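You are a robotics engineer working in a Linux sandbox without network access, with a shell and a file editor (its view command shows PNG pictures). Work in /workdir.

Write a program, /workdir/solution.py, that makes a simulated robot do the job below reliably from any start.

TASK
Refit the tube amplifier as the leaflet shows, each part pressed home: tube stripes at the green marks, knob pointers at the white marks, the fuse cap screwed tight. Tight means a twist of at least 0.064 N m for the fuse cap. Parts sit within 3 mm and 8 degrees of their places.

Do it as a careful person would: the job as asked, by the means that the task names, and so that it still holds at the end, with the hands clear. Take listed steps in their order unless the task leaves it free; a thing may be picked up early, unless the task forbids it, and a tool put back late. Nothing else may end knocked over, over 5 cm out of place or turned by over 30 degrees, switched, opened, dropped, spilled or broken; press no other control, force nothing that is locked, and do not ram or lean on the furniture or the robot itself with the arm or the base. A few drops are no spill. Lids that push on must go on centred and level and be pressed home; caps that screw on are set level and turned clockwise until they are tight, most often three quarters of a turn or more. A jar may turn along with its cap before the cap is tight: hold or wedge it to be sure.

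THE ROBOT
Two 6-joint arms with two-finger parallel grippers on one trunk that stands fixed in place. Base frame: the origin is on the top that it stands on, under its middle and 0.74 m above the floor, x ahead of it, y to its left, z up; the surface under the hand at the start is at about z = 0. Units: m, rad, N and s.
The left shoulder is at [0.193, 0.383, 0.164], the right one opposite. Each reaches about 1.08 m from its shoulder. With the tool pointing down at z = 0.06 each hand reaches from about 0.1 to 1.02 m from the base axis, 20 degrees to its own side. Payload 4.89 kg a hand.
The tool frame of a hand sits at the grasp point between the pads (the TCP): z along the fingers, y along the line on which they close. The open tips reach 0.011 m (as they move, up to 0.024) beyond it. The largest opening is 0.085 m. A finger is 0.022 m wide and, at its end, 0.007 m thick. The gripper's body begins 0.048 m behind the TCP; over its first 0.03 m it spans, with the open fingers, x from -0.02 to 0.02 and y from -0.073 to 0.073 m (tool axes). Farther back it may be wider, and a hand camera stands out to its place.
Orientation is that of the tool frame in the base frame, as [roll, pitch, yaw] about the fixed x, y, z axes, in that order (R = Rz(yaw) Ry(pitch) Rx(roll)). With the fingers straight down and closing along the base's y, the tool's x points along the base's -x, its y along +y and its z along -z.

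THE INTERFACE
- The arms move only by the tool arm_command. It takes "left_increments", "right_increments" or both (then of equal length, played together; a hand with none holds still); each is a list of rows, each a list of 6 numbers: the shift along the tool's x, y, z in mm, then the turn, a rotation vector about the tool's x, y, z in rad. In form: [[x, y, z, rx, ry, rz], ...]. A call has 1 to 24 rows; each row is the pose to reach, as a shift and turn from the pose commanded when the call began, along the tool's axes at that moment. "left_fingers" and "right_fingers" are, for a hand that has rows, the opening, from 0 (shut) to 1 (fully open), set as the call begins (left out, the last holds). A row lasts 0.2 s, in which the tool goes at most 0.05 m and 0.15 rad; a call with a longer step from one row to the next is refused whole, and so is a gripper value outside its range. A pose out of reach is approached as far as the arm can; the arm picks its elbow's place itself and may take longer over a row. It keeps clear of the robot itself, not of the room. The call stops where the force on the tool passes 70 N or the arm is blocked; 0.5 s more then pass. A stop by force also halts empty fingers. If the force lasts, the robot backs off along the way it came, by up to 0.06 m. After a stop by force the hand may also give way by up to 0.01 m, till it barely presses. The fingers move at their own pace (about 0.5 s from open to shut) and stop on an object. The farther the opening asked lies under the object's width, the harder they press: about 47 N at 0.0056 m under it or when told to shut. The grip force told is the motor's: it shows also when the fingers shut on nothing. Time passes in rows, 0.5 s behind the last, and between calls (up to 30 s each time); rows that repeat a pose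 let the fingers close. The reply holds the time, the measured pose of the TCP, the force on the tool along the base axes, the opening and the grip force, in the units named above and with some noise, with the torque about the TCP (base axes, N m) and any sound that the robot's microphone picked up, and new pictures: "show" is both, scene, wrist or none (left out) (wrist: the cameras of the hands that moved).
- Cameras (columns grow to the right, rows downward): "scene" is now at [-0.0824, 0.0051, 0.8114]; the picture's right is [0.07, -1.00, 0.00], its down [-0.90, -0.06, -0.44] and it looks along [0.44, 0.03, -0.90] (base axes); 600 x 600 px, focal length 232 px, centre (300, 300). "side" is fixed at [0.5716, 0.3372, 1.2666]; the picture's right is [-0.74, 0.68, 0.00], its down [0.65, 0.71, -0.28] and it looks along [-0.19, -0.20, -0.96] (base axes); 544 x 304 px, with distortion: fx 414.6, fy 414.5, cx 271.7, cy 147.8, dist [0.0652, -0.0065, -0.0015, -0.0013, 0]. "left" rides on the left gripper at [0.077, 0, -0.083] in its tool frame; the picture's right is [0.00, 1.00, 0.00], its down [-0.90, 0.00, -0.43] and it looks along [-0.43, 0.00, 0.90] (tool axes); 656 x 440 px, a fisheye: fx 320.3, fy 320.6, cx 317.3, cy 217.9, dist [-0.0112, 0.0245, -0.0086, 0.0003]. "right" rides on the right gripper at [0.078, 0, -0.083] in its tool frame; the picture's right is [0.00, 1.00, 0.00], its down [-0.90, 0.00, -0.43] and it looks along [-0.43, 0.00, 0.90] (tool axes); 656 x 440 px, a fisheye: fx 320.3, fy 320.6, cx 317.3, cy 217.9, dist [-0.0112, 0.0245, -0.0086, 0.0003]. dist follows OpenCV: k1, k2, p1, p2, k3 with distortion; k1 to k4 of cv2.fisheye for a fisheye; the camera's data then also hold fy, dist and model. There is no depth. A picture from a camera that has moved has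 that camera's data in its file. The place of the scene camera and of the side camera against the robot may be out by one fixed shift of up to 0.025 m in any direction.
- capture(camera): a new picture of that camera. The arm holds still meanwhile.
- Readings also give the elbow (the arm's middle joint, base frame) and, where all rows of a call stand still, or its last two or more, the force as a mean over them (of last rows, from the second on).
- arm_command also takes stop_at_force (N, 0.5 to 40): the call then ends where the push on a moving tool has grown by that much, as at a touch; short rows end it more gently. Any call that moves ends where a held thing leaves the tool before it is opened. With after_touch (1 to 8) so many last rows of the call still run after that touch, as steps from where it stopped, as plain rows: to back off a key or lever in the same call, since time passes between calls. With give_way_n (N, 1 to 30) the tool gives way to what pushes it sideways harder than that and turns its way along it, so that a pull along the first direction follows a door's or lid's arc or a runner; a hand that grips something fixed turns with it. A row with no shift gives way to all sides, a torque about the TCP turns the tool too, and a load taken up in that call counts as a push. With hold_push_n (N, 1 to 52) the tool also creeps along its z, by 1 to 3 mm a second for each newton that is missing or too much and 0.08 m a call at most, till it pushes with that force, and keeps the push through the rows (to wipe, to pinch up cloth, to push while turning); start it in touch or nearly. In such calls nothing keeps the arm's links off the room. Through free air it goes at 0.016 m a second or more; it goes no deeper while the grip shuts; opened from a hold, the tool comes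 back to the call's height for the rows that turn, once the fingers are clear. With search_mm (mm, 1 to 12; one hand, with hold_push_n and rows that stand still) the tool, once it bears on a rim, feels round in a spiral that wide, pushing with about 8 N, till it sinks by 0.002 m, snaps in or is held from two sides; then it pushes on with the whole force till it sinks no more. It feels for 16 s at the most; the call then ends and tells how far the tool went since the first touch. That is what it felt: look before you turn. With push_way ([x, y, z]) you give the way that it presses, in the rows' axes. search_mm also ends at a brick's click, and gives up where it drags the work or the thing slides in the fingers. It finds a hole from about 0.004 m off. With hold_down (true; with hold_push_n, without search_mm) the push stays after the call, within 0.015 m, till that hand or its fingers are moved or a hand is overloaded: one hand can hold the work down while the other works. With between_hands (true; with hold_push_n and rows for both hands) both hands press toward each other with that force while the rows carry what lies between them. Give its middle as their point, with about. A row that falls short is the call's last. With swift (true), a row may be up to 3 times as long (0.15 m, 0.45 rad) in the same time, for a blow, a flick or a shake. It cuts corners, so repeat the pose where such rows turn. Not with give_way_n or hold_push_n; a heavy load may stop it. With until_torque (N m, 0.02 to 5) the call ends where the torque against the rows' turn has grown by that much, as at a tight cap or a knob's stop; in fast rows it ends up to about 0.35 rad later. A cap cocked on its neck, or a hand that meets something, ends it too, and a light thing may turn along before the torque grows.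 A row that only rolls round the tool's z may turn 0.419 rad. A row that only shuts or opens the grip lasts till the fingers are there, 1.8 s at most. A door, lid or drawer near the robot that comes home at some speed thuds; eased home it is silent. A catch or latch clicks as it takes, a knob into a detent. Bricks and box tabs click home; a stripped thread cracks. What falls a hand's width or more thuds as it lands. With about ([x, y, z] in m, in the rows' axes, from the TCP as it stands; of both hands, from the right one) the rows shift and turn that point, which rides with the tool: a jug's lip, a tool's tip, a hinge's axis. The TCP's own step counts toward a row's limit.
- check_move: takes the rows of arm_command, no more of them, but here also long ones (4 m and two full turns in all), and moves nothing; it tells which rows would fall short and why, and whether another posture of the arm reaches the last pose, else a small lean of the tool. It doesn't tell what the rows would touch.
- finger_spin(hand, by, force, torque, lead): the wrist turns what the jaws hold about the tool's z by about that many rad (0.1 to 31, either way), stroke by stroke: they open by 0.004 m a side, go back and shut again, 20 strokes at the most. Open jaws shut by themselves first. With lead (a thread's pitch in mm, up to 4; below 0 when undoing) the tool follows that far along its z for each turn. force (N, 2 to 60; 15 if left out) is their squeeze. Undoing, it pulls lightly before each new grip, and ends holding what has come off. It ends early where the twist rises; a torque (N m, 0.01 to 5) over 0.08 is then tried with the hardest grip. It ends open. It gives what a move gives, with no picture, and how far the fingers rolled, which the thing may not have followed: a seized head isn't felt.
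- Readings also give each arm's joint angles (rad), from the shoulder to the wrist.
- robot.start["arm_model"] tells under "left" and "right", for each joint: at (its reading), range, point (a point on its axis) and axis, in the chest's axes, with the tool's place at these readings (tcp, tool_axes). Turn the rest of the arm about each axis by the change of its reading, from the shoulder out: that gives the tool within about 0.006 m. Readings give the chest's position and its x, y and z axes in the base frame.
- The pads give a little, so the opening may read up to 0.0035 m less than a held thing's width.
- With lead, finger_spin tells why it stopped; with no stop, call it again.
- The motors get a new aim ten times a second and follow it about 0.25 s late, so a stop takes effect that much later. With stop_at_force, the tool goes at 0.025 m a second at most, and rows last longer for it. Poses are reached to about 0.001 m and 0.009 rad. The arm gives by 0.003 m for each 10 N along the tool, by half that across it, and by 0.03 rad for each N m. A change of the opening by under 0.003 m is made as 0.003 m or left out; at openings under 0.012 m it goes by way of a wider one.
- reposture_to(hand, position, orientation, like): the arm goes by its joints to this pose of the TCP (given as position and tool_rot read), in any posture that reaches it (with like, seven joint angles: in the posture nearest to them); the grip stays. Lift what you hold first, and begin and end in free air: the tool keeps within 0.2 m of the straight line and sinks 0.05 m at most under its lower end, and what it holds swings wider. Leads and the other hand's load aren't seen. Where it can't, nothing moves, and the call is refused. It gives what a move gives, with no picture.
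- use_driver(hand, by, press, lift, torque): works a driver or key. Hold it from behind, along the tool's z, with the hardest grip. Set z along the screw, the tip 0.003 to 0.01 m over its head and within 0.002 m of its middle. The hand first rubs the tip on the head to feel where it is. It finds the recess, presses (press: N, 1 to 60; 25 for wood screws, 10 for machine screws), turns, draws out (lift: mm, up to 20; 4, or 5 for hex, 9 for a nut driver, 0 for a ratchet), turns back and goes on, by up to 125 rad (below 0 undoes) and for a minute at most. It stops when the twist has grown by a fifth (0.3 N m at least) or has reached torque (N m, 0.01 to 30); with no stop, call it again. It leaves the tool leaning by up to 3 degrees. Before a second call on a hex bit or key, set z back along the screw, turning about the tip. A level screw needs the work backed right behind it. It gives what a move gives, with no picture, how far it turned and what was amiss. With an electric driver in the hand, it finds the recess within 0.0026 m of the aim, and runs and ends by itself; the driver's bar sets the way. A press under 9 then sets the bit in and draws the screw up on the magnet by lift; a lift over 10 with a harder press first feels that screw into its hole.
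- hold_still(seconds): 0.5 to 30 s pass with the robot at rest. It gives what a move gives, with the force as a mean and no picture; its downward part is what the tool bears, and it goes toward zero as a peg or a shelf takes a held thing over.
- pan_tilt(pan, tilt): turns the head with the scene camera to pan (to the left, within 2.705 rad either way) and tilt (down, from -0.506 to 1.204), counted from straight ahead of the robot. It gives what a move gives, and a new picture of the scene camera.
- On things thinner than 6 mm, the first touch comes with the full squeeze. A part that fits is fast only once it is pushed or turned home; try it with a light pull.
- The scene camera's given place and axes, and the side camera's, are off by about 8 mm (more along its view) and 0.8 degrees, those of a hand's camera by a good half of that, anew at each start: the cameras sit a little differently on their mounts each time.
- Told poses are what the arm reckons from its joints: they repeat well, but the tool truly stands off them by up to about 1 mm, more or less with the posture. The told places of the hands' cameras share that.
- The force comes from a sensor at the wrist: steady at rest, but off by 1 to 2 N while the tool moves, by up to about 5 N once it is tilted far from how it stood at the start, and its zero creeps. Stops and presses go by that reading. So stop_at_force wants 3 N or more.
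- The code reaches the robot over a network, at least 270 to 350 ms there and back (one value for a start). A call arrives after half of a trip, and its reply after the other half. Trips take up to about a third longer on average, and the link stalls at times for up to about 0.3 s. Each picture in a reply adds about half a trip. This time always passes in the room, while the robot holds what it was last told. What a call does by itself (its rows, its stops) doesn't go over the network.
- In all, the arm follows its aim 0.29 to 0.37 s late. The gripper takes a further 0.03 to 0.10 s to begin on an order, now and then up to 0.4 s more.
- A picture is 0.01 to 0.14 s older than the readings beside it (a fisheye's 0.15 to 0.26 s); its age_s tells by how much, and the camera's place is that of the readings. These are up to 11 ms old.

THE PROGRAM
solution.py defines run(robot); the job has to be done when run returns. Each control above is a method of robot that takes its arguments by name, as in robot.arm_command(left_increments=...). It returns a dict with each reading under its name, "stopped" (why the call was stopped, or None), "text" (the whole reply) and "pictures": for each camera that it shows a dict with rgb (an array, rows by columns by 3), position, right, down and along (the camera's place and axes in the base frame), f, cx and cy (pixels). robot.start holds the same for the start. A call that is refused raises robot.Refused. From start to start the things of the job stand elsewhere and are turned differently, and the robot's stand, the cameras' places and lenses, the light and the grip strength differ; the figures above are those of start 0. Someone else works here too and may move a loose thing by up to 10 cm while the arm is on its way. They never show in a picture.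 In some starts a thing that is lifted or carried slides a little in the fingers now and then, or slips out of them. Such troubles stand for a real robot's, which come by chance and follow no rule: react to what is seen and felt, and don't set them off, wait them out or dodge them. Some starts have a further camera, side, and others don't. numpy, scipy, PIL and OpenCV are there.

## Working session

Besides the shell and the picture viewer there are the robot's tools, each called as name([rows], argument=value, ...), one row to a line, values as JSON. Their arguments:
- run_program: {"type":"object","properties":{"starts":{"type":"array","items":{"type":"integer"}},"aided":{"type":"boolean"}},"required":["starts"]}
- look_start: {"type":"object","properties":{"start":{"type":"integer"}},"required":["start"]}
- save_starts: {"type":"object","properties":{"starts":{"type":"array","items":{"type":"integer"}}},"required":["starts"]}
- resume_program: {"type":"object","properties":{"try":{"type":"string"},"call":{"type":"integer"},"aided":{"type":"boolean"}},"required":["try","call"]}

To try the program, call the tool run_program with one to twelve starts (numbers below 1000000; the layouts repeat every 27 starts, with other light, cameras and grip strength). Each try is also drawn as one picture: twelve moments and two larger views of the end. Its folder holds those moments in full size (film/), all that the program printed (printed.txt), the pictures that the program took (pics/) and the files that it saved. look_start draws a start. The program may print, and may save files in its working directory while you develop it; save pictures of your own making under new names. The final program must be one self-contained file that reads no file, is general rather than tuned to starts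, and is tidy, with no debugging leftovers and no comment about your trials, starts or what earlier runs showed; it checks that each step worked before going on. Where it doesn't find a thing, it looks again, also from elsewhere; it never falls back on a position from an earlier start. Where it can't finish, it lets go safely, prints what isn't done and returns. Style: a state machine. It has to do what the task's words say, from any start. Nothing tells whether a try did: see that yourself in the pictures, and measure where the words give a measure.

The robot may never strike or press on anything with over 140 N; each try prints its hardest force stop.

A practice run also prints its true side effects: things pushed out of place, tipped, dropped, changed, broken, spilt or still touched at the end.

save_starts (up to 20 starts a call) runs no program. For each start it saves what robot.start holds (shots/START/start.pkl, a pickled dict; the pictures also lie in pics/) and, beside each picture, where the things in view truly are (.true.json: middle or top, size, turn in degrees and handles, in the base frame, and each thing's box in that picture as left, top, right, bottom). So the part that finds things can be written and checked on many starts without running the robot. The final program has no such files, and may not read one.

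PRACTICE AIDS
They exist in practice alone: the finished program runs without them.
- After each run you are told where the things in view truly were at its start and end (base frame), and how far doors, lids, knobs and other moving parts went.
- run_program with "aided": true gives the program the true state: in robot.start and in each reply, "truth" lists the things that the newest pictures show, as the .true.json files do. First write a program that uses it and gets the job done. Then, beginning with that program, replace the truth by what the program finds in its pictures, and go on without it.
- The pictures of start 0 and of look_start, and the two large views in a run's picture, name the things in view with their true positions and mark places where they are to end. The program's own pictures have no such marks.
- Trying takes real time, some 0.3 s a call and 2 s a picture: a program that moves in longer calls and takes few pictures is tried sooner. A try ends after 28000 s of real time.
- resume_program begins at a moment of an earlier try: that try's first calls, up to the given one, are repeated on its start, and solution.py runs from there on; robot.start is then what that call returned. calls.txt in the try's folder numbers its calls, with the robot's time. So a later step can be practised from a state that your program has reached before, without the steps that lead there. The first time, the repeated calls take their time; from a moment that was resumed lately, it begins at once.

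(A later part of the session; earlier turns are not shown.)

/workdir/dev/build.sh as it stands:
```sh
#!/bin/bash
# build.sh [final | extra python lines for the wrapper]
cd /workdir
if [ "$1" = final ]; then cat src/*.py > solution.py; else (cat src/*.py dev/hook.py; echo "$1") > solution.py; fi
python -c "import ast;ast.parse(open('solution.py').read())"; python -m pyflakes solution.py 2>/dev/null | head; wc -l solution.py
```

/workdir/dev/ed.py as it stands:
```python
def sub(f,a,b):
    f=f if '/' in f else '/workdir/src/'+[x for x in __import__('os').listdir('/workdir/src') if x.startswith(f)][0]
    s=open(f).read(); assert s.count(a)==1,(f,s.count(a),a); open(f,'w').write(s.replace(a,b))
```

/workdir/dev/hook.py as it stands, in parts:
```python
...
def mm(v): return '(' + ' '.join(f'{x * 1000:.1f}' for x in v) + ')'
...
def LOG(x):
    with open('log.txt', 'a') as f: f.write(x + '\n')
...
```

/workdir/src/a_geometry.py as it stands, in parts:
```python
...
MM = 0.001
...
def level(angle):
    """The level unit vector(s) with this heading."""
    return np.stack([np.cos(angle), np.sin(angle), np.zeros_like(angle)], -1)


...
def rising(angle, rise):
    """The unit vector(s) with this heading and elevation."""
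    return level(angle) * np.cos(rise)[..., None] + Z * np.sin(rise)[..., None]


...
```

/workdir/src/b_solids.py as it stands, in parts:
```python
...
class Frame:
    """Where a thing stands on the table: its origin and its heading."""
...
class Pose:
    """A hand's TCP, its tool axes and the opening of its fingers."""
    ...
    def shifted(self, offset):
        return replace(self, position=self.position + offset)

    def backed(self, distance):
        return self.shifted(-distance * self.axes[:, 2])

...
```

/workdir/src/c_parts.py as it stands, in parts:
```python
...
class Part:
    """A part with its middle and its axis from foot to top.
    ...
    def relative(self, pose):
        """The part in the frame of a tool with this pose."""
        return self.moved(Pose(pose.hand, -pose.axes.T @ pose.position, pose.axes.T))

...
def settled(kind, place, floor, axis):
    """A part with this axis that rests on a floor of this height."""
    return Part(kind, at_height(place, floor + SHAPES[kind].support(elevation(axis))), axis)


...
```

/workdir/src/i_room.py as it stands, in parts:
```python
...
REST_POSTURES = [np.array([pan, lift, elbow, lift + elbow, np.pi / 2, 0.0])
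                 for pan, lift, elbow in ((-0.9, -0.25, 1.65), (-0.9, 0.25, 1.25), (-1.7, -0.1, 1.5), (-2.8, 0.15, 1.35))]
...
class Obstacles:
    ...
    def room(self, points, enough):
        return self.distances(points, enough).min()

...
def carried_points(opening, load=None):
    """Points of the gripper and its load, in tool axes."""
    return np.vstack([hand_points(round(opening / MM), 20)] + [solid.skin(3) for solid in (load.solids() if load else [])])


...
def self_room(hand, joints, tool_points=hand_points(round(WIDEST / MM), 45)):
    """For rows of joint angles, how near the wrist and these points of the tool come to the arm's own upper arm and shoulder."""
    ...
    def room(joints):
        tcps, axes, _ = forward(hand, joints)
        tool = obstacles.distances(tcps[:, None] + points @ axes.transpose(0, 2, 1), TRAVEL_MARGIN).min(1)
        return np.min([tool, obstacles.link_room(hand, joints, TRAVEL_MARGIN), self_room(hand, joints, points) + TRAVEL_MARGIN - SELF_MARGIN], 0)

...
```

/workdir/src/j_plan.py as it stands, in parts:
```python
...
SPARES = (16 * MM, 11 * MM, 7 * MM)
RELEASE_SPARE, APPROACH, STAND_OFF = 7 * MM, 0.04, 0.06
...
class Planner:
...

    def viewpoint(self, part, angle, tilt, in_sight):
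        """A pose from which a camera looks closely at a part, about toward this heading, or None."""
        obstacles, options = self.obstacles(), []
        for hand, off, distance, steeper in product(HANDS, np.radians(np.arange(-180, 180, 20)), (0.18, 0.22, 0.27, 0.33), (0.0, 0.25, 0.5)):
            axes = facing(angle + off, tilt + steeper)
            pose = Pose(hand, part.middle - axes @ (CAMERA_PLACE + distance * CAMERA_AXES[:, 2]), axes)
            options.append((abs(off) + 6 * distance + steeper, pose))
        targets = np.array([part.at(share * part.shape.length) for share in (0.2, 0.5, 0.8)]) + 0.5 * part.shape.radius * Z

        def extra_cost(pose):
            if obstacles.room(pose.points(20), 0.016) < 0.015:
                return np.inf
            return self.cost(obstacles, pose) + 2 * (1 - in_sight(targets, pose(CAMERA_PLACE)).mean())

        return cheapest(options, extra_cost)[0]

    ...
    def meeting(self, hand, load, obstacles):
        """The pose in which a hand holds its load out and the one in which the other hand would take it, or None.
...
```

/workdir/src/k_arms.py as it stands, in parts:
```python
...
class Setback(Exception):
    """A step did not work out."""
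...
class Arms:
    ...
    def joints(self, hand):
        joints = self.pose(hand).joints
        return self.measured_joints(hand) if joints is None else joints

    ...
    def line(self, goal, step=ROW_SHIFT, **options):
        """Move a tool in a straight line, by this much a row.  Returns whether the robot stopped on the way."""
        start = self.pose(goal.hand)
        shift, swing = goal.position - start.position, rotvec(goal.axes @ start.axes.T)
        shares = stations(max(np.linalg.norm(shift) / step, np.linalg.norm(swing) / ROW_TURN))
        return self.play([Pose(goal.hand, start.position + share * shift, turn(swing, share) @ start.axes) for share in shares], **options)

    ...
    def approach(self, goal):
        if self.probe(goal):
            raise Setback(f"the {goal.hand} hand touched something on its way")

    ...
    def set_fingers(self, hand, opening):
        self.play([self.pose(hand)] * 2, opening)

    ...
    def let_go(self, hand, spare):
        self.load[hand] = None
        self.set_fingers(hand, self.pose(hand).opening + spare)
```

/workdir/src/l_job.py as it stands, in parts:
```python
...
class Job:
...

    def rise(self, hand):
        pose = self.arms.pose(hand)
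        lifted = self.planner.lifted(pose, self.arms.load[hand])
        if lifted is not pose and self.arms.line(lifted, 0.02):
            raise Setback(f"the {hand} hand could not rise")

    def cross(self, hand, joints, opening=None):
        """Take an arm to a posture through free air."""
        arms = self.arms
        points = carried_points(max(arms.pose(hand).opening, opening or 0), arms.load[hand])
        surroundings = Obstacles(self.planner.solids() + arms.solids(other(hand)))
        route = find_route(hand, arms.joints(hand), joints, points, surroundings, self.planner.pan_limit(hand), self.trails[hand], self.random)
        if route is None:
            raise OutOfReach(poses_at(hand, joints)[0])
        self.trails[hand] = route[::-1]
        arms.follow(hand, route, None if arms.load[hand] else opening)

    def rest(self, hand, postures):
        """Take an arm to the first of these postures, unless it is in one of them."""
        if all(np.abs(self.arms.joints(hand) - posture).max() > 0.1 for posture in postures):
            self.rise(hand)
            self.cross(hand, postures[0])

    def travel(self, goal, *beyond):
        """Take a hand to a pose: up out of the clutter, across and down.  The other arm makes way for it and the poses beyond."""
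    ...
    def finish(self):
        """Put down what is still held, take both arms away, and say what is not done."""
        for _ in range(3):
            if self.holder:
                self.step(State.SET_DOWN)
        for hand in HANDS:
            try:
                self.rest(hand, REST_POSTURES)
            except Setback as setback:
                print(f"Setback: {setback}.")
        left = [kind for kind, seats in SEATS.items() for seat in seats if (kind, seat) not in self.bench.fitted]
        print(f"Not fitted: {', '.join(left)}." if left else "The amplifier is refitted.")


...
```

```bash
cd /workdir/dev; export OMP_NUM_THREADS=1 OPENBLAS_NUM_THREADS=1; python - <<'E'
from ed import sub
sub('j','''    def viewpoint(self''','''    def sidestep(self, pose, load):
        """The pose close to this one that leaves the hand the most room from its own arm and from the things around it."""
        obstacles, points = self.obstacles(), carried_points(pose.opening, load)
        options = [pose.backed(APPROACH)] + [pose.shifted(APPROACH * way) for way in rising(np.radians(np.arange(0, 360, 30)), 0.3)]
        return max((there for there in options if there.joints is not None), default=options[0],
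                   key=lambda there: min(self_room(there.hand, there.joints, points)[0], 4 * obstacles.room(there(points), 0.02)))

    def viewpoint(self''')
sub('l','''    def rise(self, hand):
        pose = self.arms.pose(hand)
        lifted = self.planner.lifted(pose, self.arms.load[hand])
        if lifted is not pose and self.arms.line(lifted, 0.02):
            raise Setback(f"the {hand} hand could not rise")
''','''    def rise(self, hand, sidesteps=3):
        """Lift a hand out of the clutter.  Where its own arm is in the way, step aside first."""
        arms, pose = self.arms, self.arms.pose(hand)
        lifted = self.planner.lifted(pose, arms.load[hand])
        try:
            if lifted is not pose and arms.line(lifted, 0.02):
                raise Setback(f"the {hand} hand could not rise")
        except OutOfReach:
            if not sidesteps:
                raise
            arms.approach(self.planner.sidestep(arms.pose(hand), arms.load[hand]))
            self.rise(hand, sidesteps - 1)
''')
sub('l','''    def cross(self, hand''','''    def lower(self, hand):
        """Lower a hand's load where it is, and let it go once it rests on something."""
        arms, pose = self.arms, self.arms.pose(hand)
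        if not arms.line(pose.shifted(-pose.position[2] * Z), 4 * MM, stop_at_force=5):
            raise Setback(f"the {hand} hand found nothing to rest its load on")
        arms.let_go(hand, SPARES[0])
        arms.line(arms.pose(hand).backed(APPROACH), 0.02)

    def cross(self, hand''')
sub('l','''            try:
                self.rest(hand, REST_POSTURES)''','''            try:
                if self.arms.load[hand]:
                    self.lower(hand)
                self.rest(hand, REST_POSTURES)''')
E
cat > x_rise.py <<'E'
def SCRIPT(job, spy):
    a, r, l, P, t, u = pickle.load(open('/workdir/dev/cache/bench23.pkl', 'rb')); b = job.bench
    b.amplifier, b.rack, b.leaflet, b.top, b.bare, b.loose = Frame(**a), Frame(**r), Frame(**l), t, u, [Part(**p) for p in P]
    arms = job.arms
    back = Pose('right', np.array([0.219, -0.462, 0.059]), Rotation.from_euler('xyz', [-2.968, -0.779, 2.2]).as_matrix(), 0.054)
    grip = back.backed(-APPROACH)
    job.travel(back, grip); arms.approach(grip); arms.set_fingers('right', 0.038)
    arms.load['right'] = settled('shield can', np.array([0.207, -0.457, 0]), 0.0, level(np.radians(-40))).relative(arms.pose('right'))
    LOG(f'at grip {mm(arms.pose("right").position)}')
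    job.rise('right'); LOG(f'risen {mm(arms.pose("right").position)} {arms.joints("right").round(2)}')
    m = job.planner.meeting('right', arms.load['right'], job.planner.obstacles()); LOG(f'meeting {m is not None}')
    if m: job.travel(m[0])
    LOG(f'end {mm(arms.pose("right").position)}')
    for n, c in spy.calls.items(): LOG(f"{n} {c[2]['right_position']} {c[2]['stopped']} t{c[2]['clock']}")
E
./build.sh "$(cat x_rise.py)"
```

```text
2663 solution.py
```

run_program(starts=[23], aided=true)

```text
start 23: the program ran to its end; ended at 19 s after 6 calls; force stops 0; side effects: none; picture: runs/029_start23/film.png
truly, at the start (base frame, m): cartridge fuse middle [0.284, 0.249, 0.02], turned -90.0 degrees; brown based tube middle [0.416, 0.315, 0.065], turned -70.0 degrees; blue capacitor middle [0.326, -0.226, 0.015], turned 122.0 degrees; blue capacitor middle [0.486, -0.363, 0.015], turned -170.0 degrees; black based tube middle [0.549, 0.312, 0.015], turned 0.0 degrees; black based tube middle [0.416, 0.249, 0.055], turned -78.0 degrees; black based tube middle [0.35, 0.315, 0.055], turned -55.0 degrees; black based tube middle [0.261, 0.459, 0.015], turned -105.0 degrees; red based tube middle [0.35, 0.381, 0.042], turned -65.0 degrees; shield can middle [0.556, -0.442, 0.019], turned -166.0 degrees; red based tube middle [0.348, 0.195, 0.014], turned -103.0 degrees; shield can middle [0.504, -0.171, 0.019], turned 90.0 degrees; red based tube middle [0.14, 0.251, 0.014], turned -29.0 degrees; shield can middle [0.391, -0.32, 0.019], turned 95.0 degrees; pointer knob middle [0.049, -0.186, 0.01], turned -1.0 degrees; pointer knob middle [0.148, -0.228, 0.01], turned -66.0 degrees
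truly, at the end (base frame, m): cartridge fuse middle [0.284, 0.249, 0.02], turned -90.0 degrees; brown based tube middle [0.416, 0.315, 0.065], turned -70.0 degrees; blue capacitor middle [0.326, -0.226, 0.015], turned 122.0 degrees; blue capacitor middle [0.486, -0.363, 0.015], turned -170.0 degrees; black based tube middle [0.549, 0.312, 0.015], turned 0.0 degrees; black based tube middle [0.416, 0.249, 0.055], turned -78.0 degrees; black based tube middle [0.35, 0.315, 0.055], turned -55.0 degrees; black based tube middle [0.261, 0.459, 0.015], turned -105.0 degrees; red based tube middle [0.35, 0.381, 0.042], turned -65.0 degrees; shield can middle [0.556, -0.442, 0.019], turned -166.0 degrees; red based tube middle [0.348, 0.195, 0.014], turned -103.0 degrees; shield can middle [0.504, -0.171, 0.019], turned 90.0 degrees; red based tube middle [0.14, 0.251, 0.014], turned -29.0 degrees; shield can middle [0.391, -0.32, 0.019], turned 95.0 degrees; pointer knob middle [0.049, -0.186, 0.01], turned -1.0 degrees; pointer knob middle [0.148, -0.228, 0.01], turned -66.0 degrees
```

```bash
cd /workdir && cat runs/029_start23/log.txt | cut -c1-400 | head -100; echo ----; cat runs/029_start23/printed.txt | head -60; echo ----; cat dev/x_rise.py
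```

```text
at grip (197.5 -443.1 31.4)
risen (197.3 -443.7 71.3) [-0.92 -0.2   2.53  1.54  1.73  0.01]
meeting True
end (305.6 -48.9 278.2)
1 [0.3884, -0.0104, 0.3643] None t2.8
2 [0.2186, -0.4621, 0.0584] None t7.4
3 [0.1975, -0.4431, 0.0314] None t10.2
4 [0.1975, -0.4431, 0.0314] None t11.8
5 [0.1973, -0.4437, 0.0713] None t13.7
6 [0.3056, -0.0489, 0.2782] None t18.9
----
----
def SCRIPT(job, spy):
    a, r, l, P, t, u = pickle.load(open('/workdir/dev/cache/bench23.pkl', 'rb')); b = job.bench
    b.amplifier, b.rack, b.leaflet, b.top, b.bare, b.loose = Frame(**a), Frame(**r), Frame(**l), t, u, [Part(**p) for p in P]
    arms = job.arms
    back = Pose('right', np.array([0.219, -0.462, 0.059]), Rotation.from_euler('xyz', [-2.968, -0.779, 2.2]).as_matrix(), 0.054)
    grip = back.backed(-APPROACH)
    job.travel(back, grip); arms.approach(grip); arms.set_fingers('right', 0.038)
    arms.load['right'] = settled('shield can', np.array([0.207, -0.457, 0]), 0.0, level(np.radians(-40))).relative(arms.pose('right'))
    LOG(f'at grip {mm(arms.pose("right").position)}')
    job.rise('right'); LOG(f'risen {mm(arms.pose("right").position)} {arms.joints("right").round(2)}')
    m = job.planner.meeting('right', arms.load['right'], job.planner.obstacles()); LOG(f'meeting {m is not None}')
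    if m: job.travel(m[0])
    LOG(f'end {mm(arms.pose("right").position)}')
    for n, c in spy.calls.items(): LOG(f"{n} {c[2]['right_position']} {c[2]['stopped']} t{c[2]['clock']}")
```

```bash
cd /workdir && diff -ru bak/src_1229_2320 src | head -200; cat dev/build.sh
```

```text
diff -ru bak/src_1229_2320/j_plan.py src/j_plan.py
--- bak/src_1229_2320/j_plan.py	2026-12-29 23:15:10.608886428 +0000
+++ src/j_plan.py	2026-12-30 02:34:26.935473978 +0000
@@ -198,6 +198,13 @@
             pose = higher
         return pose
 
+    def sidestep(self, pose, load):
+        """The pose close to this one that leaves the hand the most room from its own arm and from the things around it."""
+        obstacles, points = self.obstacles(), carried_points(pose.opening, load)
+        options = [pose.backed(APPROACH)] + [pose.shifted(APPROACH * way) for way in rising(np.radians(np.arange(0, 360, 30)), 0.3)]
+        return max((there for there in options if there.joints is not None), default=options[0],
+                   key=lambda there: min(self_room(there.hand, there.joints, points)[0], 4 * obstacles.room(there(points), 0.02)))
+
     def viewpoint(self, part, angle, tilt, in_sight):
         """A pose from which a camera looks closely at a part, about toward this heading, or None."""
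         obstacles, options = self.obstacles(), []
diff -ru bak/src_1229_2320/l_job.py src/l_job.py
--- bak/src_1229_2320/l_job.py	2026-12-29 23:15:10.608906490 +0000
+++ src/l_job.py	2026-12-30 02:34:26.936063492 +0000
@@ -85,11 +85,26 @@
 
     # ------------------------------------------------------------ moving about
 
-    def rise(self, hand):
-        pose = self.arms.pose(hand)
-        lifted = self.planner.lifted(pose, self.arms.load[hand])
-        if lifted is not pose and self.arms.line(lifted, 0.02):
-            raise Setback(f"the {hand} hand could not rise")
+    def rise(self, hand, sidesteps=3):
+        """Lift a hand out of the clutter.  Where its own arm is in the way, step aside first."""
+        arms, pose = self.arms, self.arms.pose(hand)
+        lifted = self.planner.lifted(pose, arms.load[hand])
+        try:
+            if lifted is not pose and arms.line(lifted, 0.02):
+                raise Setback(f"the {hand} hand could not rise")
+        except OutOfReach:
+            if not sidesteps:
+                raise
+            arms.approach(self.planner.sidestep(arms.pose(hand), arms.load[hand]))
+            self.rise(hand, sidesteps - 1)
+
+    def lower(self, hand):
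+        """Lower a hand's load where it is, and let it go once it rests on something."""
+        arms, pose = self.arms, self.arms.pose(hand)
+        if not arms.line(pose.shifted(-pose.position[2] * Z), 4 * MM, stop_at_force=5):
+            raise Setback(f"the {hand} hand found nothing to rest its load on")
+        arms.let_go(hand, SPARES[0])
+        arms.line(arms.pose(hand).backed(APPROACH), 0.02)
 
     def cross(self, hand, joints, opening=None):
         """Take an arm to a posture through free air."""
@@ -542,6 +557,8 @@
                 self.step(State.SET_DOWN)
         for hand in HANDS:
             try:
+                if self.arms.load[hand]:
+                    self.lower(hand)
                 self.rest(hand, REST_POSTURES)
             except Setback as setback:
                 print(f"Setback: {setback}.")
#!/bin/bash
# build.sh [final | extra python lines for the wrapper]
cd /workdir
if [ "$1" = final ]; then cat src/*.py > solution.py; else (cat src/*.py dev/hook.py; echo "$1") > solution.py; fi
python -c "import ast;ast.parse(open('solution.py').read())"; python -m pyflakes solution.py 2>/dev/null | head; wc -l solution.py
```

```bash
cd /workdir && ls runs/028_start122 | head; cat runs/028_start122/printed.txt | uniq -c | head -30; wc -l runs/028_start122/calls.txt; grep -n -i "short" runs/028_start122/calls.txt | head -3 | cut -c1-600; sed -n 1,5p runs/028_start122/calls.txt | cut -c1-300
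```

```text
calls.txt
film
film.png
pics
printed.txt
solution.py
      1 A brown tube is fitted.
      2 A capacitor is fitted.
      4 A black tube is fitted.
      3 A red tube is fitted.
      2 A shield can is fitted.
      1 Setback: the right arm fell short of [ 0.196 -0.444  0.051].
      1 Setback: the right arm fell short of [ 0.196 -0.444  0.06 ].
      1 Setback: the right arm fell short of [ 0.196 -0.444  0.062].
     52 Setback: the right arm fell short of [ 0.196 -0.444  0.063].
     74 Setback: the right arm fell short of [ 0.196 -0.444  0.064].
      1 Not fitted: shield can, fuse, fuse cap, knob, knob, knob, knob.
855 runs/028_start122/calls.txt
1 1.9 s arm_command
2 4.7 s arm_command
3 8.1 s arm_command
4 8.4 s capture
5 10.7 s arm_command
```

```bash
cd /workdir && ls src; cat dev/hook.py; sed -n 1,140p src/l_job.py
```

```text
a_geometry.py
b_solids.py
c_parts.py
d_camera.py
e_amp.py
f_fit.py
g_find.py
h_bench.py
i_room.py
j_plan.py
k_arms.py
l_job.py


# ================================================================ development wrapper (not part of the final program)
import pickle, time, traceback, resource, fcntl, ctypes, os
RESUME = None
STOP_AFTER = None
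SCRIPT = None
class Spy:
    def __init__(s, robot):
        s.r, s.start, s.Refused, s.n, s.calls, s.last = robot, robot.start, robot.Refused, 0, {}, robot.start
    def __getattr__(s, name):
        def call(**kw):
            s.n += 1
            try: reply = getattr(s.r, name)(**kw)
            except s.r.Refused as e:
                LOG(f'   #{s.n} REFUSED {e}'); raise
            s.last = reply
            s.calls[s.n] = (name, kw, {k: v for k, v in reply.items() if k != 'pictures'}, {h: {k: v for k, v in p.items() if k != 'rgb'} for h, p in reply['pictures'].items()})
            ex = [x for x in reply['text'].split('\n') if x and not x.startswith(('clock', 'left_', 'right_', 'chest', 'head', 'left joints', 'right joints', 'truth', 'picture'))]
            opts = {k: v for k, v in kw.items() if not k.endswith(('increments', 'push_way', 'camera'))}
            if name == 'arm_command' and (ex or set(opts) - {'left_fingers', 'right_fingers', 'stop_at_force'}) and not (opts.get('hold_push_n') == 4 and not ex):
                h = 'left' if 'left_increments' in kw else 'right'
                ex = [('touch' if 'as much as was asked' in x else x[:230]) for x in ex]
                LOG(f"   #{s.n} {h[0]} {opts} {mm(reply[h + '_position'])} F{reply[h + '_ft_force']} Tz{reply[h + '_wrist_torque'][2]} w{reply[h + '_grip_width'] * 1000:.1f} {ex}")
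            return reply
        return call
def mm(v): return '(' + ' '.join(f'{x * 1000:.1f}' for x in v) + ')'
def dg(v): return 'None' if v is None else f'{np.degrees(heading(v)):.1f}'
def LOG(x):
    with open('log.txt', 'a') as f: f.write(x + '\n')
def plain(x):
    if isinstance(x, (Part, Frame, Camera)): return (type(x).__name__, {k: plain(v) for k, v in x.__dict__.items()})
    if isinstance(x, Pose): return ('Pose', {k: getattr(x, k) for k in ('hand', 'position', 'axes', 'opening')})
    if isinstance(x, list): return [plain(v) for v in x]
    if isinstance(x, dict): return {k: plain(v) for k, v in x.items()}
    return x
def fancy(x):
    if isinstance(x, tuple) and len(x) == 2 and isinstance(x[0], str) and x[0] in ('Part', 'Frame', 'Camera', 'Pose'): return globals()[x[0]](**{k: fancy(v) for k, v in x[1].items()})
    if isinstance(x, list): return [fancy(v) for v in x]
    if isinstance(x, dict): return {k: fancy(v) for k, v in x.items()}
    return x
TNAME = {'brown tube': 'brown based', 'black tube': 'black based', 'red tube': 'red based', 'capacitor': 'capacitor', 'shield can': 'shield can', 'knob': 'knob', 'fuse': 'cartridge', 'fuse cap': 'cap '}
def versus(spy, part):
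    T = [t for t in spy.last.get('truth', []) if TNAME[part.kind] in t['name'] + ' ' and np.linalg.norm(t['centre'] - part.middle) < 0.04]
    if not T: return ''
    t = min(T, key=lambda t: np.linalg.norm(t['centre'] - part.middle))
    return f" | err{mm(part.middle - t['centre'])} yaw{t['yaw']} tilt{t['tilt']}"
def snapshot(job):
    b = job.bench
    return plain(dict(bench={k: v for k, v in b.__dict__.items() if not callable(v) or k != 'survey'}, load=job.arms.load, cameras=job.arms.cameras, out=job.planner.avoided,
                      index=next((k for k, p in enumerate(b.loose) if p is job.part), None),
                      job={k: v for k, v in job.__dict__.items() if k not in ('arms', 'bench', 'planner', 'views') and not callable(v)}))
def restore(job, snap):
    snap = fancy(snap); job.bench.__dict__.update(snap['bench']); job.arms.load, job.arms.cameras, job.planner.avoided = snap['load'], snap['cameras'], snap['out']
    job.__dict__.update(snap['job'])
    if snap['index'] is not None: job.part = job.bench.loose[snap['index']]
def run(robot):
    spy = Spy(robot); job = Job(spy); snaps, events = [], []; first = [None]
    if RESUME:
        n, name, snap = [x for x in pickle.load(open(f'/workdir/runs/{RESUME[0]}/dev.pkl', 'rb'))['snaps'] if x[0] == RESUME[1]][0]
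        restore(job, snap); spy.n = n; first[0] = State[name]
    def save(): pickle.dump(dict(calls=spy.calls, snaps=snaps, events=events), open('dev.pkl', 'wb'))
    step, look, sight, measure, loc = job.step, job.arms.look, job.sight, job.measure, locate
    def step_(state):
        if first[0]: state, first[0] = first[0], None
        if STOP_AFTER and len(job.bench.fitted) >= STOP_AFTER: return State.FINISH
        snaps.append((spy.n, state.name, snapshot(job)))
        LOG(f"#{spy.n} t{job.arms.reading['clock']:.0f} cpu{time.process_time():.0f} {state.name} {job.kind} {len(job.bench.fitted)}" + (f' {mm(job.part.middle)}' if state.name == 'INSPECT' else ''))
        out = step(state)
        if state.name in ('ENTER', 'PRESS') and job.holder: LOG(f'   depth {job.depth() * 1000:.1f}')
        if state.name in ('SURVEY', 'CHECK', 'RECOVER'): save()
        return out
    def look_(hand):
        view = look(hand); view.n = spy.n; return view
    def sight_(hand):
        before = job.part; ok = sight(hand); p = job.part
        events.append(('sight', [spy.n], plain(before), plain(p), ok))
        LOG(f'   #{spy.n} sight {hand[0]} {ok} d{mm(p.middle - before.middle)} s{p.score:.2f} ax{dg(p.axis)}{f' c{p.certainty:.2f}' if p.certainty else ''}{'' if p.mark is None else f' mark{dg(p.mark)} z{p.mark[2]:.2f}'}' + versus(spy, p)); return ok
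    def measure_(hand, views, *a, **k):
        before = job.arms.load[hand]; p = measure(hand, views, *a, **k); l = job.arms.load[hand]
        events.append(('measure', [v.n for v in views], hand, plain(before), plain(l)))
        LOG(f'   #{spy.n} measure {hand[0]} foot{mm(l.at(0))} d{mm(l.at(0) - before.at(0))} ax{mm(l.axis)} s{p.score:.2f}{f' c{p.certainty:.2f}' if p.certainty else ''}{'' if l.mark is None else f' mark{l.mark.round(2)} world{dg(p.mark)}'}' + versus(spy, p)); return p
    def loc_(views, amp, *a):
        f, c = loc(views, amp, *a); LOG(f'   locate n{c} d{mm(f.origin - amp.origin)} a{np.degrees(f.angle):.2f}'); return f, c
    survey = job.bench.survey
    def survey_(views):
        with open(f'/tmp/survey{os.getpid() % 3}.lock', 'w') as lock:
            fcntl.flock(lock, fcntl.LOCK_EX); survey(views)
            for v in views:
                v.likenesses.clear(); [v.__dict__.pop(k, None) for k in ('tint', 'ground', 'grey')]
            ctypes.CDLL('libc.so.6').malloc_trim(0)
    job.bench.survey = survey_
    skew = job.skew
    def skew_():
        x = skew(); LOG(f'   #{spy.n} skew {np.degrees(x):.1f} mark{dg(job.part.mark)}' + versus(spy, job.part)); return x
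    job.skew = skew_
    job.step, job.arms.look, job.sight, job.measure = step_, look_, sight_, measure_
    globals().update(locate=loc_, print=lambda *a: LOG('!! ' + ' '.join(map(str, a))))
    try: SCRIPT(job, spy) if SCRIPT else job.run()
    except Exception: LOG('!! ' + traceback.format_exc()); raise
    finally: save()


# ---------------------------------------------------------------- the job

# Where the right hand looks from in a survey, as TCP, heading in degrees and tilt; the left hand mirrors them.
# The first ones lie over the amplifier and serve to calibrate the camera.
SURVEY_VIEWS = [((0.36, -0.01, 0.26), 0, 0.2), ((0.5, -0.02, 0.36), 0, 0.0), ((0.45, -0.03, 0.33), 170, 0.1), ((0.36, 0.1, 0.29), 90, 0.15),
                ((0.35, -0.15, 0.3), 90, 0.15), ((0.26, -0.14, 0.3), 0, 0.15), ((0.12, 0.18, 0.28), 0, 0.1), ((0.2, -0.17, 0.3), 160, 0.15),
                ((0.36, -0.42, 0.32), 90, 0.2), ((0.52, -0.32, 0.33), 0, 0.1), ((0.31, -0.34, 0.32), 0, 0.2), ((0.4, -0.5, 0.32), -60, 0.2)]
CALIBRATION_VIEWS = 6
HOVER_Z = {**{kind: z + 0.012 for kind, z in MOUTH_Z.items()}, "shield can": 0.14, "fuse cap": 0.1}
# The push under which a part finds into its seat, how deep it then is at least, and the pushes that take it home.
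LEAD_IN = {**dict.fromkeys(SEATS, 14), "capacitor": 25, "fuse": 6, "fuse cap": 6}
ENTERED = {**dict.fromkeys(SEATS, 4 * MM), "fuse cap": 3 * MM}
GRIP_PUSHES, TOP_PUSHES = {**dict.fromkeys(SEATS, (25, 35)), "knob": (24,), "fuse": ()}, (38, 52)
# What is tried after one, two and three failures at a seat: a shift along the camera's heading, and a turn.
TRIMS = [(0.0, 0.0), (0.0, 0.0), (1.2 * MM, 0.07), (-1.2 * MM, -0.07)]
CERTAIN, MOST_SKEW = 0.3, np.radians(5.5)
TIGHT_TWIST, LEAST_TURN, MOST_TURN = 0.1, 4.5, 25.0
FAILURES_PER_PICK, STEPS_PER_PART = 5, 150


class State(Enum):
    UNFOLD = auto()
    SURVEY = auto()
    CHOOSE = auto()
    INSPECT = auto()
    NUDGE = auto()
    PICK = auto()
    ASSESS = auto()
    PASS_OVER = auto()
    SET_DOWN = auto()
    ALIGN = auto()
    ENTER = auto()
    PRESS = auto()
    TAMP = auto()
    SCREW = auto()
    UNSCREW = auto()
    RELEASE = auto()
    CHECK = auto()
    PULL_OUT = auto()
    RECOVER = auto()
    FINISH = auto()


class Job:
    """The state machine.  Each state is a method that does one step and returns the next state."""

    def __init__(self, robot):
        self.arms, self.bench = Arms(robot), Bench(None)
        self.planner = Planner(self.bench)
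        self.random, self.trails = np.random.default_rng(0), dict.fromkeys(HANDS, ())
        self.part, self.fitter, self.views, self.angles = None, None, [], []
        self.surveys = self.steps = self.failures = self.stalls = 0
        self.needs_survey = True

    def run(self):
        state = State.UNFOLD
        while state is not State.FINISH and self.steps < STEPS_PER_PART:
            self.steps += 1
            state = self.step(state)
        self.finish()

    def step(self, state):
        """Do one step.  A fit that breaks down on a poor picture counts as a setback like any other."""
        try:
            return getattr(self, state.name.lower())()
        except (Setback, ValueError) as setback:
            print(f"Setback: {setback}.")
            if isinstance(setback, OutOfReach):
                self.planner.avoid(setback.pose)
            if isinstance(setback, Dropped):
                self.note_fall(setback.kind)
            self.failures += 1
            return State.RECOVER

    @property
    def kind(self):
        """The kind of part that the leaflet asks for next, or None."""
        return next((kind for kind, seats in SEATS.items() if (kind, seats[-1]) not in self.bench.fitted), None)

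    @property
    def holder(self):
        return next((hand for hand in HANDS if self.arms.load[hand]), None)

    # ------------------------------------------------------------ moving about

    def rise(self, hand, sidesteps=3):
        """Lift a hand out of the clutter.  Where its own arm is in the way, step aside first."""
        arms, pose = self.arms, self.arms.pose(hand)
        lifted = self.planner.lifted(pose, arms.load[hand])
        try:
            if lifted is not pose and arms.line(lifted, 0.02):
                raise Setback(f"the {hand} hand could not rise")
        except OutOfReach:
            if not sidesteps:
                raise
            arms.approach(self.planner.sidestep(arms.pose(hand), arms.load[hand]))
            self.rise(hand, sidesteps - 1)

    def lower(self, hand):
        """Lower a hand's load where it is, and let it go once it rests on something."""
        arms, pose = self.arms, self.arms.pose(hand)
        if not arms.line(pose.shifted(-pose.position[2] * Z), 4 * MM, stop_at_force=5):
            raise Setback(f"the {hand} hand found nothing to rest its load on")
        arms.let_go(hand, SPARES[0])
        arms.line(arms.pose(hand).backed(APPROACH), 0.02)

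    def cross(self, hand, joints, opening=None):
        """Take an arm to a posture through free air."""
        arms = self.arms
        points = carried_points(max(arms.pose(hand).opening, opening or 0), arms.load[hand])
        surroundings = Obstacles(self.planner.solids() + arms.solids(other(hand)))
        route = find_route(hand, arms.joints(hand), joints, points, surroundings, self.planner.pan_limit(hand), self.trails[hand], self.random)
        if route is None:
            raise OutOfReach(poses_at(hand, joints)[0])
        self.trails[hand] = route[::-1]
        arms.follow(hand, route, None if arms.load[hand] else opening)

    def rest(self, hand, postures):
        """Take an arm to the first of these postures, unless it is in one of them."""
        if all(np.abs(self.arms.joints(hand) - posture).max() > 0.1 for posture in postures):
            self.rise(hand)
            self.cross(hand, postures[0])

    def travel(self, goal, *beyond):
        """Take a hand to a pose: up out of the clutter, across and down.  The other arm makes way for it and the poses beyond."""
        if goal.joints is None:
            raise OutOfReach(goal)
        above = self.planner.lifted(goal, self.arms.load[goal.hand])
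        self.rise(goal.hand)
        self.rest(other(goal.hand), list(self.planner.clear_rests(above, goal, *beyond)) or self.planner.rests(other(goal.hand))[-1:])
        self.cross(goal.hand, above.joints, goal.opening)
        if above is not goal and self.arms.probe(goal):
            self.needs_survey = True
            raise OutOfReach(goal, "touched something on its way to")

    # ------------------------------------------------------------ looking

    def look_around(self, hand):
```

```bash
cd /workdir && awk 'NR>=660 && NR<=740' runs/028_start122/calls.txt | paste - - - - | cut -c1-200; tail -5 runs/028_start122/calls.txt; ls -la --time-style=full-iso runs/028_start122/pics | tail -12; ls -la --time-style=full-iso runs/028_start122/pics | head -6
```

```text
660 1681.1 s arm_command	661 1681.5 s capture	662 1690.0 s arm_command	663 1691.2 s arm_command
664 1691.5 s capture	665 1694.1 s arm_command	666 1694.4 s capture	667 1700.0 s arm_command
668 1701.5 s arm_command	669 1701.8 s capture	670 1707.1 s arm_command	671 1707.4 s capture
672 1710.4 s arm_command	673 1710.7 s capture	674 1715.5 s arm_command	675 1715.8 s capture
676 1718.5 s arm_command	677 1721.7 s arm_command	678 1722.0 s capture	679 1727.4 s arm_command
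680 1727.7 s capture	681 1730.7 s arm_command	682 1731.0 s capture	683 1735.4 s arm_command
684 1735.7 s capture	685 1738.2 s arm_command	686 1738.6 s capture	687 1742.2 s arm_command
688 1742.5 s capture	689 1744.9 s arm_command	690 1750.3 s arm_command	691 1751.7 s arm_command
692 1752.0 s capture	693 1754.4 s arm_command	694 1754.7 s capture	695 1760.3 s arm_command
696 1762.5 s arm_command	697 1762.8 s capture	698 1767.7 s arm_command	699 1768.0 s capture
700 1771.0 s arm_command	701 1771.3 s capture	702 1775.5 s arm_command	703 1775.8 s capture
704 1778.5 s arm_command	705 1781.7 s arm_command	706 1782.0 s capture	707 1787.7 s arm_command
708 1788.0 s capture	709 1791.6 s arm_command	710 1791.9 s capture	711 1796.1 s arm_command
712 1796.4 s capture	713 1799.1 s arm_command	714 1799.4 s capture	715 1803.2 s arm_command
716 1803.5 s capture	717 1821.0 s arm_command	718 1826.5 s arm_command	719 1828.2 s arm_command
720 1828.5 s capture	721 1837.6 s arm_command	722 1840.0 s arm_command	723 1842.0 s arm_command
724 1842.3 s capture	725 1845.8 s arm_command	726 1847.4 s arm_command	727 1848.6 s arm_command
728 1849.8 s arm_command	729 1851.0 s arm_command	730 1852.3 s arm_command	731 1853.5 s arm_command
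732 1854.8 s arm_command	733 1856.0 s arm_command	734 1857.2 s arm_command	735 1858.4 s arm_command
736 1859.6 s arm_command	737 1860.8 s arm_command	738 1862.0 s arm_command	739 1863.2 s arm_command
740 1864.5 s arm_command			
851 1999.9 s arm_command
852 2001.3 s arm_command
853 2002.8 s arm_command
854 2004.3 s arm_command
855 2005.5 s arm_command
-rw-r--r-- 1 agent agent    277 1970-01-01 00:00:00.000000000 +0000 772_left.json
-rw-r--r-- 1 agent agent 390754 1970-01-01 00:00:00.000000000 +0000 772_left.png
-rw-r--r-- 1 agent agent    275 1970-01-01 00:00:00.000000000 +0000 774_left.json
-rw-r--r-- 1 agent agent 394480 1970-01-01 00:00:00.000000000 +0000 774_left.png
-rw-r--r-- 1 agent agent    277 1970-01-01 00:00:00.000000000 +0000 776_left.json
-rw-r--r-- 1 agent agent 396469 1970-01-01 00:00:00.000000000 +0000 776_left.png
-rw-r--r-- 1 agent agent    273 1970-01-01 00:00:00.000000000 +0000 779_left.json
-rw-r--r-- 1 agent agent 386872 1970-01-01 00:00:00.000000000 +0000 779_left.png
-rw-r--r-- 1 agent agent    277 1970-01-01 00:00:00.000000000 +0000 783_right.json
-rw-r--r-- 1 agent agent 347097 1970-01-01 00:00:00.000000000 +0000 783_right.png
-rw-r--r-- 1 agent agent    279 1970-01-01 00:00:00.000000000 +0000 787_right.json
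-rw-r--r-- 1 agent agent 340764 1970-01-01 00:00:00.000000000 +0000 787_right.png
total 77196
drwxr-xr-x 2 agent agent  20480 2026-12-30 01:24:34.376315177 +0000 .
drwxr-xr-x 4 agent agent   4096 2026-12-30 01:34:49.216067803 +0000 ..
-rw-r--r-- 1 agent agent    273 1970-01-01 00:00:00.000000000 +0000 000_left.json
-rw-r--r-- 1 agent agent 380777 1970-01-01 00:00:00.000000000 +0000 000_left.png
-rw-r--r-- 1 agent agent    275 1970-01-01 00:00:00.000000000 +0000 000_right.json
```

```bash
cd /workdir && cat src/k_arms.py; sed -n 175,215p src/j_plan.py
```

```text
# ---------------------------------------------------------------- driving the arms

ROW_SHIFT, ROW_TURN, ROWS_PER_CALL = 0.044, 0.13, 22


class Setback(Exception):
    """A step did not work out."""


class Dropped(Setback):
    def __init__(self, hand, kind):
        super().__init__(f"the {kind} slipped out of the {hand} hand")
        self.kind = kind


class OutOfReach(Setback):
    def __init__(self, pose, trouble="fell short of"):
        super().__init__(f"the {pose.hand} arm {trouble} {pose.position.round(3)}")
        self.pose = pose


def stations(rows):
    """Shares of a way that is so many rows long.  The last steps are short, so that the arm settles on its aim."""
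    left = np.r_[np.linspace(rows, 0.27, max(int(np.ceil(rows - 0.27)), 0) + 1)[1:], 0.09, 0.0]
    return 1 - left[left < rows] / rows if rows > 0 else np.ones(1)


class Arms:
    """The robot's two arms: their state, their loads, their cameras and their moves."""

    def __init__(self, robot):
        self.robot, self.reading = robot, dict(robot.start)
        self.cameras = {hand: Camera() for hand in HANDS}
        self.load = dict.fromkeys(HANDS)
        self.snaps = 0

    def pose(self, hand):
        axes = Rotation.from_euler("xyz", self.reading[f"{hand}_tool_rot"]).as_matrix()
        return Pose(hand, np.array(self.reading[f"{hand}_position"], float), axes, self.reading[f"{hand}_grip_width"])

    def measured_joints(self, hand):
        return np.delete(self.reading[f"{hand}_joint angles"], 2)

    def joints(self, hand):
        joints = self.pose(hand).joints
        return self.measured_joints(hand) if joints is None else joints

    def twist(self, hand, about):
        """The torque with which the tool turns its load about this point, clockwise as seen from above."""
        return self.reading[f"{hand}_wrist_torque"][2] + np.cross(self.pose(hand).position - about, self.reading[f"{hand}_ft_force"])[2]

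    def carried(self, hand):
        """The hand's load in the base frame."""
        return self.load[hand].moved(self.pose(hand))

    def solids(self, hand):
        return link_solids(hand, self.joints(hand)) + self.pose(hand).boxes() + (self.carried(hand).solids() if self.load[hand] else [])

    def note(self, reply):
        """Take in the readings of a reply, and notice a load that has left its hand."""
        self.reading.update(reply)
        self.snaps += "heard: snap" in reply["text"]
        for hand, load in self.load.items():
            if load and self.pose(hand).opening < 0.5 * grip_width(load):
                self.load[hand] = None
                raise Dropped(hand, load.kind)

    def look(self, hand):
        """Take a picture.  Only the palm can hide a load; any part of the robot can hide what is on the table."""
        self.note(self.robot.capture(camera=hand))
        *fingers, palm = self.pose(hand).bodies()[:11]
        links = POST + link_solids(hand, self.joints(hand)) + link_solids(other(hand), self.joints(other(hand)))
        rest = fingers + self.pose(other(hand)).bodies() + [link.skin() for link in links]
        return View(self.cameras[hand], self.reading["pictures"][hand], self.pose(hand).position,
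                    [palm] if any(self.load.values()) else [palm] + rest)

    def play(self, poses, opening=None, **options):
        """Take a tool through these poses.  Returns whether the robot stopped on the way."""
        hand = poses[0].hand
        if opening is not None:
            options[f"{hand}_fingers"] = float(np.clip(opening / WIDEST, 0, 1))
        for first in range(0, len(poses), ROWS_PER_CALL):
            start, batch = self.pose(hand), poses[first:first + ROWS_PER_CALL]
            rows = [np.r_[(pose.position - start.position) @ start.axes / MM, rotvec(start.axes.T @ pose.axes)].tolist() for pose in batch]
            try:
                self.note(self.robot.arm_command(**{f"{hand}_increments": rows}, **options))
            except self.robot.Refused as refusal:
                raise Setback(f"the {hand} arm refused a move: {refusal}") from None
            if "out of reach" in self.reading["text"] and not self.pose(hand).is_near(batch[-1], 3 * MM):
                raise OutOfReach(poses[-1])
            if self.reading["stopped"]:
                return True
        return False

    def line(self, goal, step=ROW_SHIFT, **options):
        """Move a tool in a straight line, by this much a row.  Returns whether the robot stopped on the way."""
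        start = self.pose(goal.hand)
        shift, swing = goal.position - start.position, rotvec(goal.axes @ start.axes.T)
        shares = stations(max(np.linalg.norm(shift) / step, np.linalg.norm(swing) / ROW_TURN))
        return self.play([Pose(goal.hand, start.position + share * shift, turn(swing, share) @ start.axes) for share in shares], **options)

    def probe(self, goal):
        """Move a tool in a straight line that is meant to be free, but stop at a touch.  Returns whether there was one."""
        return self.line(goal, 0.02, stop_at_force=8)

    def approach(self, goal):
        if self.probe(goal):
            raise Setback(f"the {goal.hand} hand touched something on its way")

    def follow(self, hand, waypoints, opening=None):
        """Move an arm along straight lines in joint space."""
        poses = []
        for start, end in zip(waypoints, waypoints[1:]):
            joints = sweep(start, end, 0.01)
            tcps, axes, _ = forward(hand, joints)
            turns = Rotation.from_matrix(axes[1:] @ axes[:-1].transpose(0, 2, 1)).magnitude()
            rows = np.r_[0, np.cumsum(np.maximum(np.linalg.norm(np.diff(tcps, axis=0), axis=1) / ROW_SHIFT, turns / ROW_TURN))]
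            if rows[-1] > 1e-3:
                poses += poses_at(hand, np.stack([np.interp(stations(rows[-1]) * rows[-1], rows, angles) for angles in joints.T], -1))
        if self.play(poses or [self.pose(hand)], opening):
            raise Setback(f"the {hand} arm was stopped on its way: {self.reading['stopped']}")

    def reposture(self, hand, waypoints):
        """Move an arm along straight lines in joint space by its joints, so that it can pass a singular posture.

        A step that is refused because it lies right at such a posture is left out."""
        for start, end in zip(waypoints, waypoints[1:]):
            for joints in sweep(start, end, 0.3)[1:]:
                pose = poses_at(hand, joints)[0]
                with suppress(self.robot.Refused):
                    self.note(self.robot.reposture_to(hand=hand, position=pose.position.tolist(), like=np.insert(joints, 2, 0.0).tolist(),
                                                      orientation=Rotation.from_matrix(pose.axes).as_euler("xyz").tolist()))

    def push(self, hand, force, poses=None, **options):
        """Push straight down with this force while the tool stands still or goes through these poses."""
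        pose = self.pose(hand)
        return self.play(poses or [pose] * 3, hold_push_n=force, push_way=(-Z @ pose.axes).tolist(), **options)

    def press(self, hand, forces):
        """Push down ever harder till something snaps.  Returns whether it did."""
        for force in forces:
            if not self.snaps:
                self.push(hand, force)
        return self.snaps > 0

    def set_fingers(self, hand, opening):
        self.play([self.pose(hand)] * 2, opening)

    def grip(self, hand, part):
        """Shut the fingers on a part that lies between them, and check that they hold it."""
        opening = self.pose(hand).opening
        self.set_fingers(hand, 0.0)
        load = part.relative(self.pose(hand))
        load = replace(load, middle=load.middle * (1, 0, 1), axis=unit(load.axis * (1, 0, 1)))
        if not -3.5 * MM < self.pose(hand).opening - grip_width(load) < 4 * MM:
            self.set_fingers(hand, opening)
            raise Setback(f"the {hand} hand did not get hold of the {part.kind}")
        self.load[hand] = load

    def let_go(self, hand, spare):
        self.load[hand] = None
        self.set_fingers(hand, self.pose(hand).opening + spare)
            return False
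        hand, joints = poses[0].hand, np.array([pose.joints for pose in poses])
        return (all(failed.hand != hand or np.abs(joints - failed.joints).max(1).min() > 0.25 for failed in self.avoided)
                and joints[:, 0].min() >= self.pan_limit(hand) and self_room(hand, joints).min() > SELF_MARGIN / 3
                and obstacles.link_room(hand, joints, ROOMY).min() > 0 and any(True for _ in self.clear_rests(*poses)))

    def cost(self, obstacles, *poses):
        """What it costs to go to these poses of one hand; infinite where it can't."""
        if poses[0].joints is None:
            return np.inf
        cost = crowding(obstacles, *poses)
        if cost == np.inf or not self.can_reach(obstacles, *poses, poses[-1].shifted(0.05 * Z)):
            return np.inf
        hand, joints = poses[0].hand, np.array([pose.joints for pose in poses])
        return cost + max(0.0, 1.5 * (poses[0].position * MIRROR[hand])[1]) + max(0.0, 200 * (SELF_MARGIN - self_room(hand, joints).min()))

    def lifted(self, pose, load):
        """The lowest pose over this one from which the hand can travel."""
        obstacles, points = self.obstacles(), carried_points(pose.opening, load)
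        for _ in range(12):
            higher = pose.shifted(0.02 * Z)
            if obstacles.room(pose(points), 1.5 * TRAVEL_MARGIN) > TRAVEL_MARGIN or higher.joints is None:
                break
            pose = higher
        return pose

    def sidestep(self, pose, load):
        """The pose close to this one that leaves the hand the most room from its own arm and from the things around it."""
        obstacles, points = self.obstacles(), carried_points(pose.opening, load)
        options = [pose.backed(APPROACH)] + [pose.shifted(APPROACH * way) for way in rising(np.radians(np.arange(0, 360, 30)), 0.3)]
        return max((there for there in options if there.joints is not None), default=options[0],
                   key=lambda there: min(self_room(there.hand, there.joints, points)[0], 4 * obstacles.room(there(points), 0.02)))

    def viewpoint(self, part, angle, tilt, in_sight):
        """A pose from which a camera looks closely at a part, about toward this heading, or None."""
        obstacles, options = self.obstacles(), []
        for hand, off, distance, steeper in product(HANDS, np.radians(np.arange(-180, 180, 20)), (0.18, 0.22, 0.27, 0.33), (0.0, 0.25, 0.5)):
            axes = facing(angle + off, tilt + steeper)
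            pose = Pose(hand, part.middle - axes @ (CAMERA_PLACE + distance * CAMERA_AXES[:, 2]), axes)
            options.append((abs(off) + 6 * distance + steeper, pose))
        targets = np.array([part.at(share * part.shape.length) for share in (0.2, 0.5, 0.8)]) + 0.5 * part.shape.radius * Z
```

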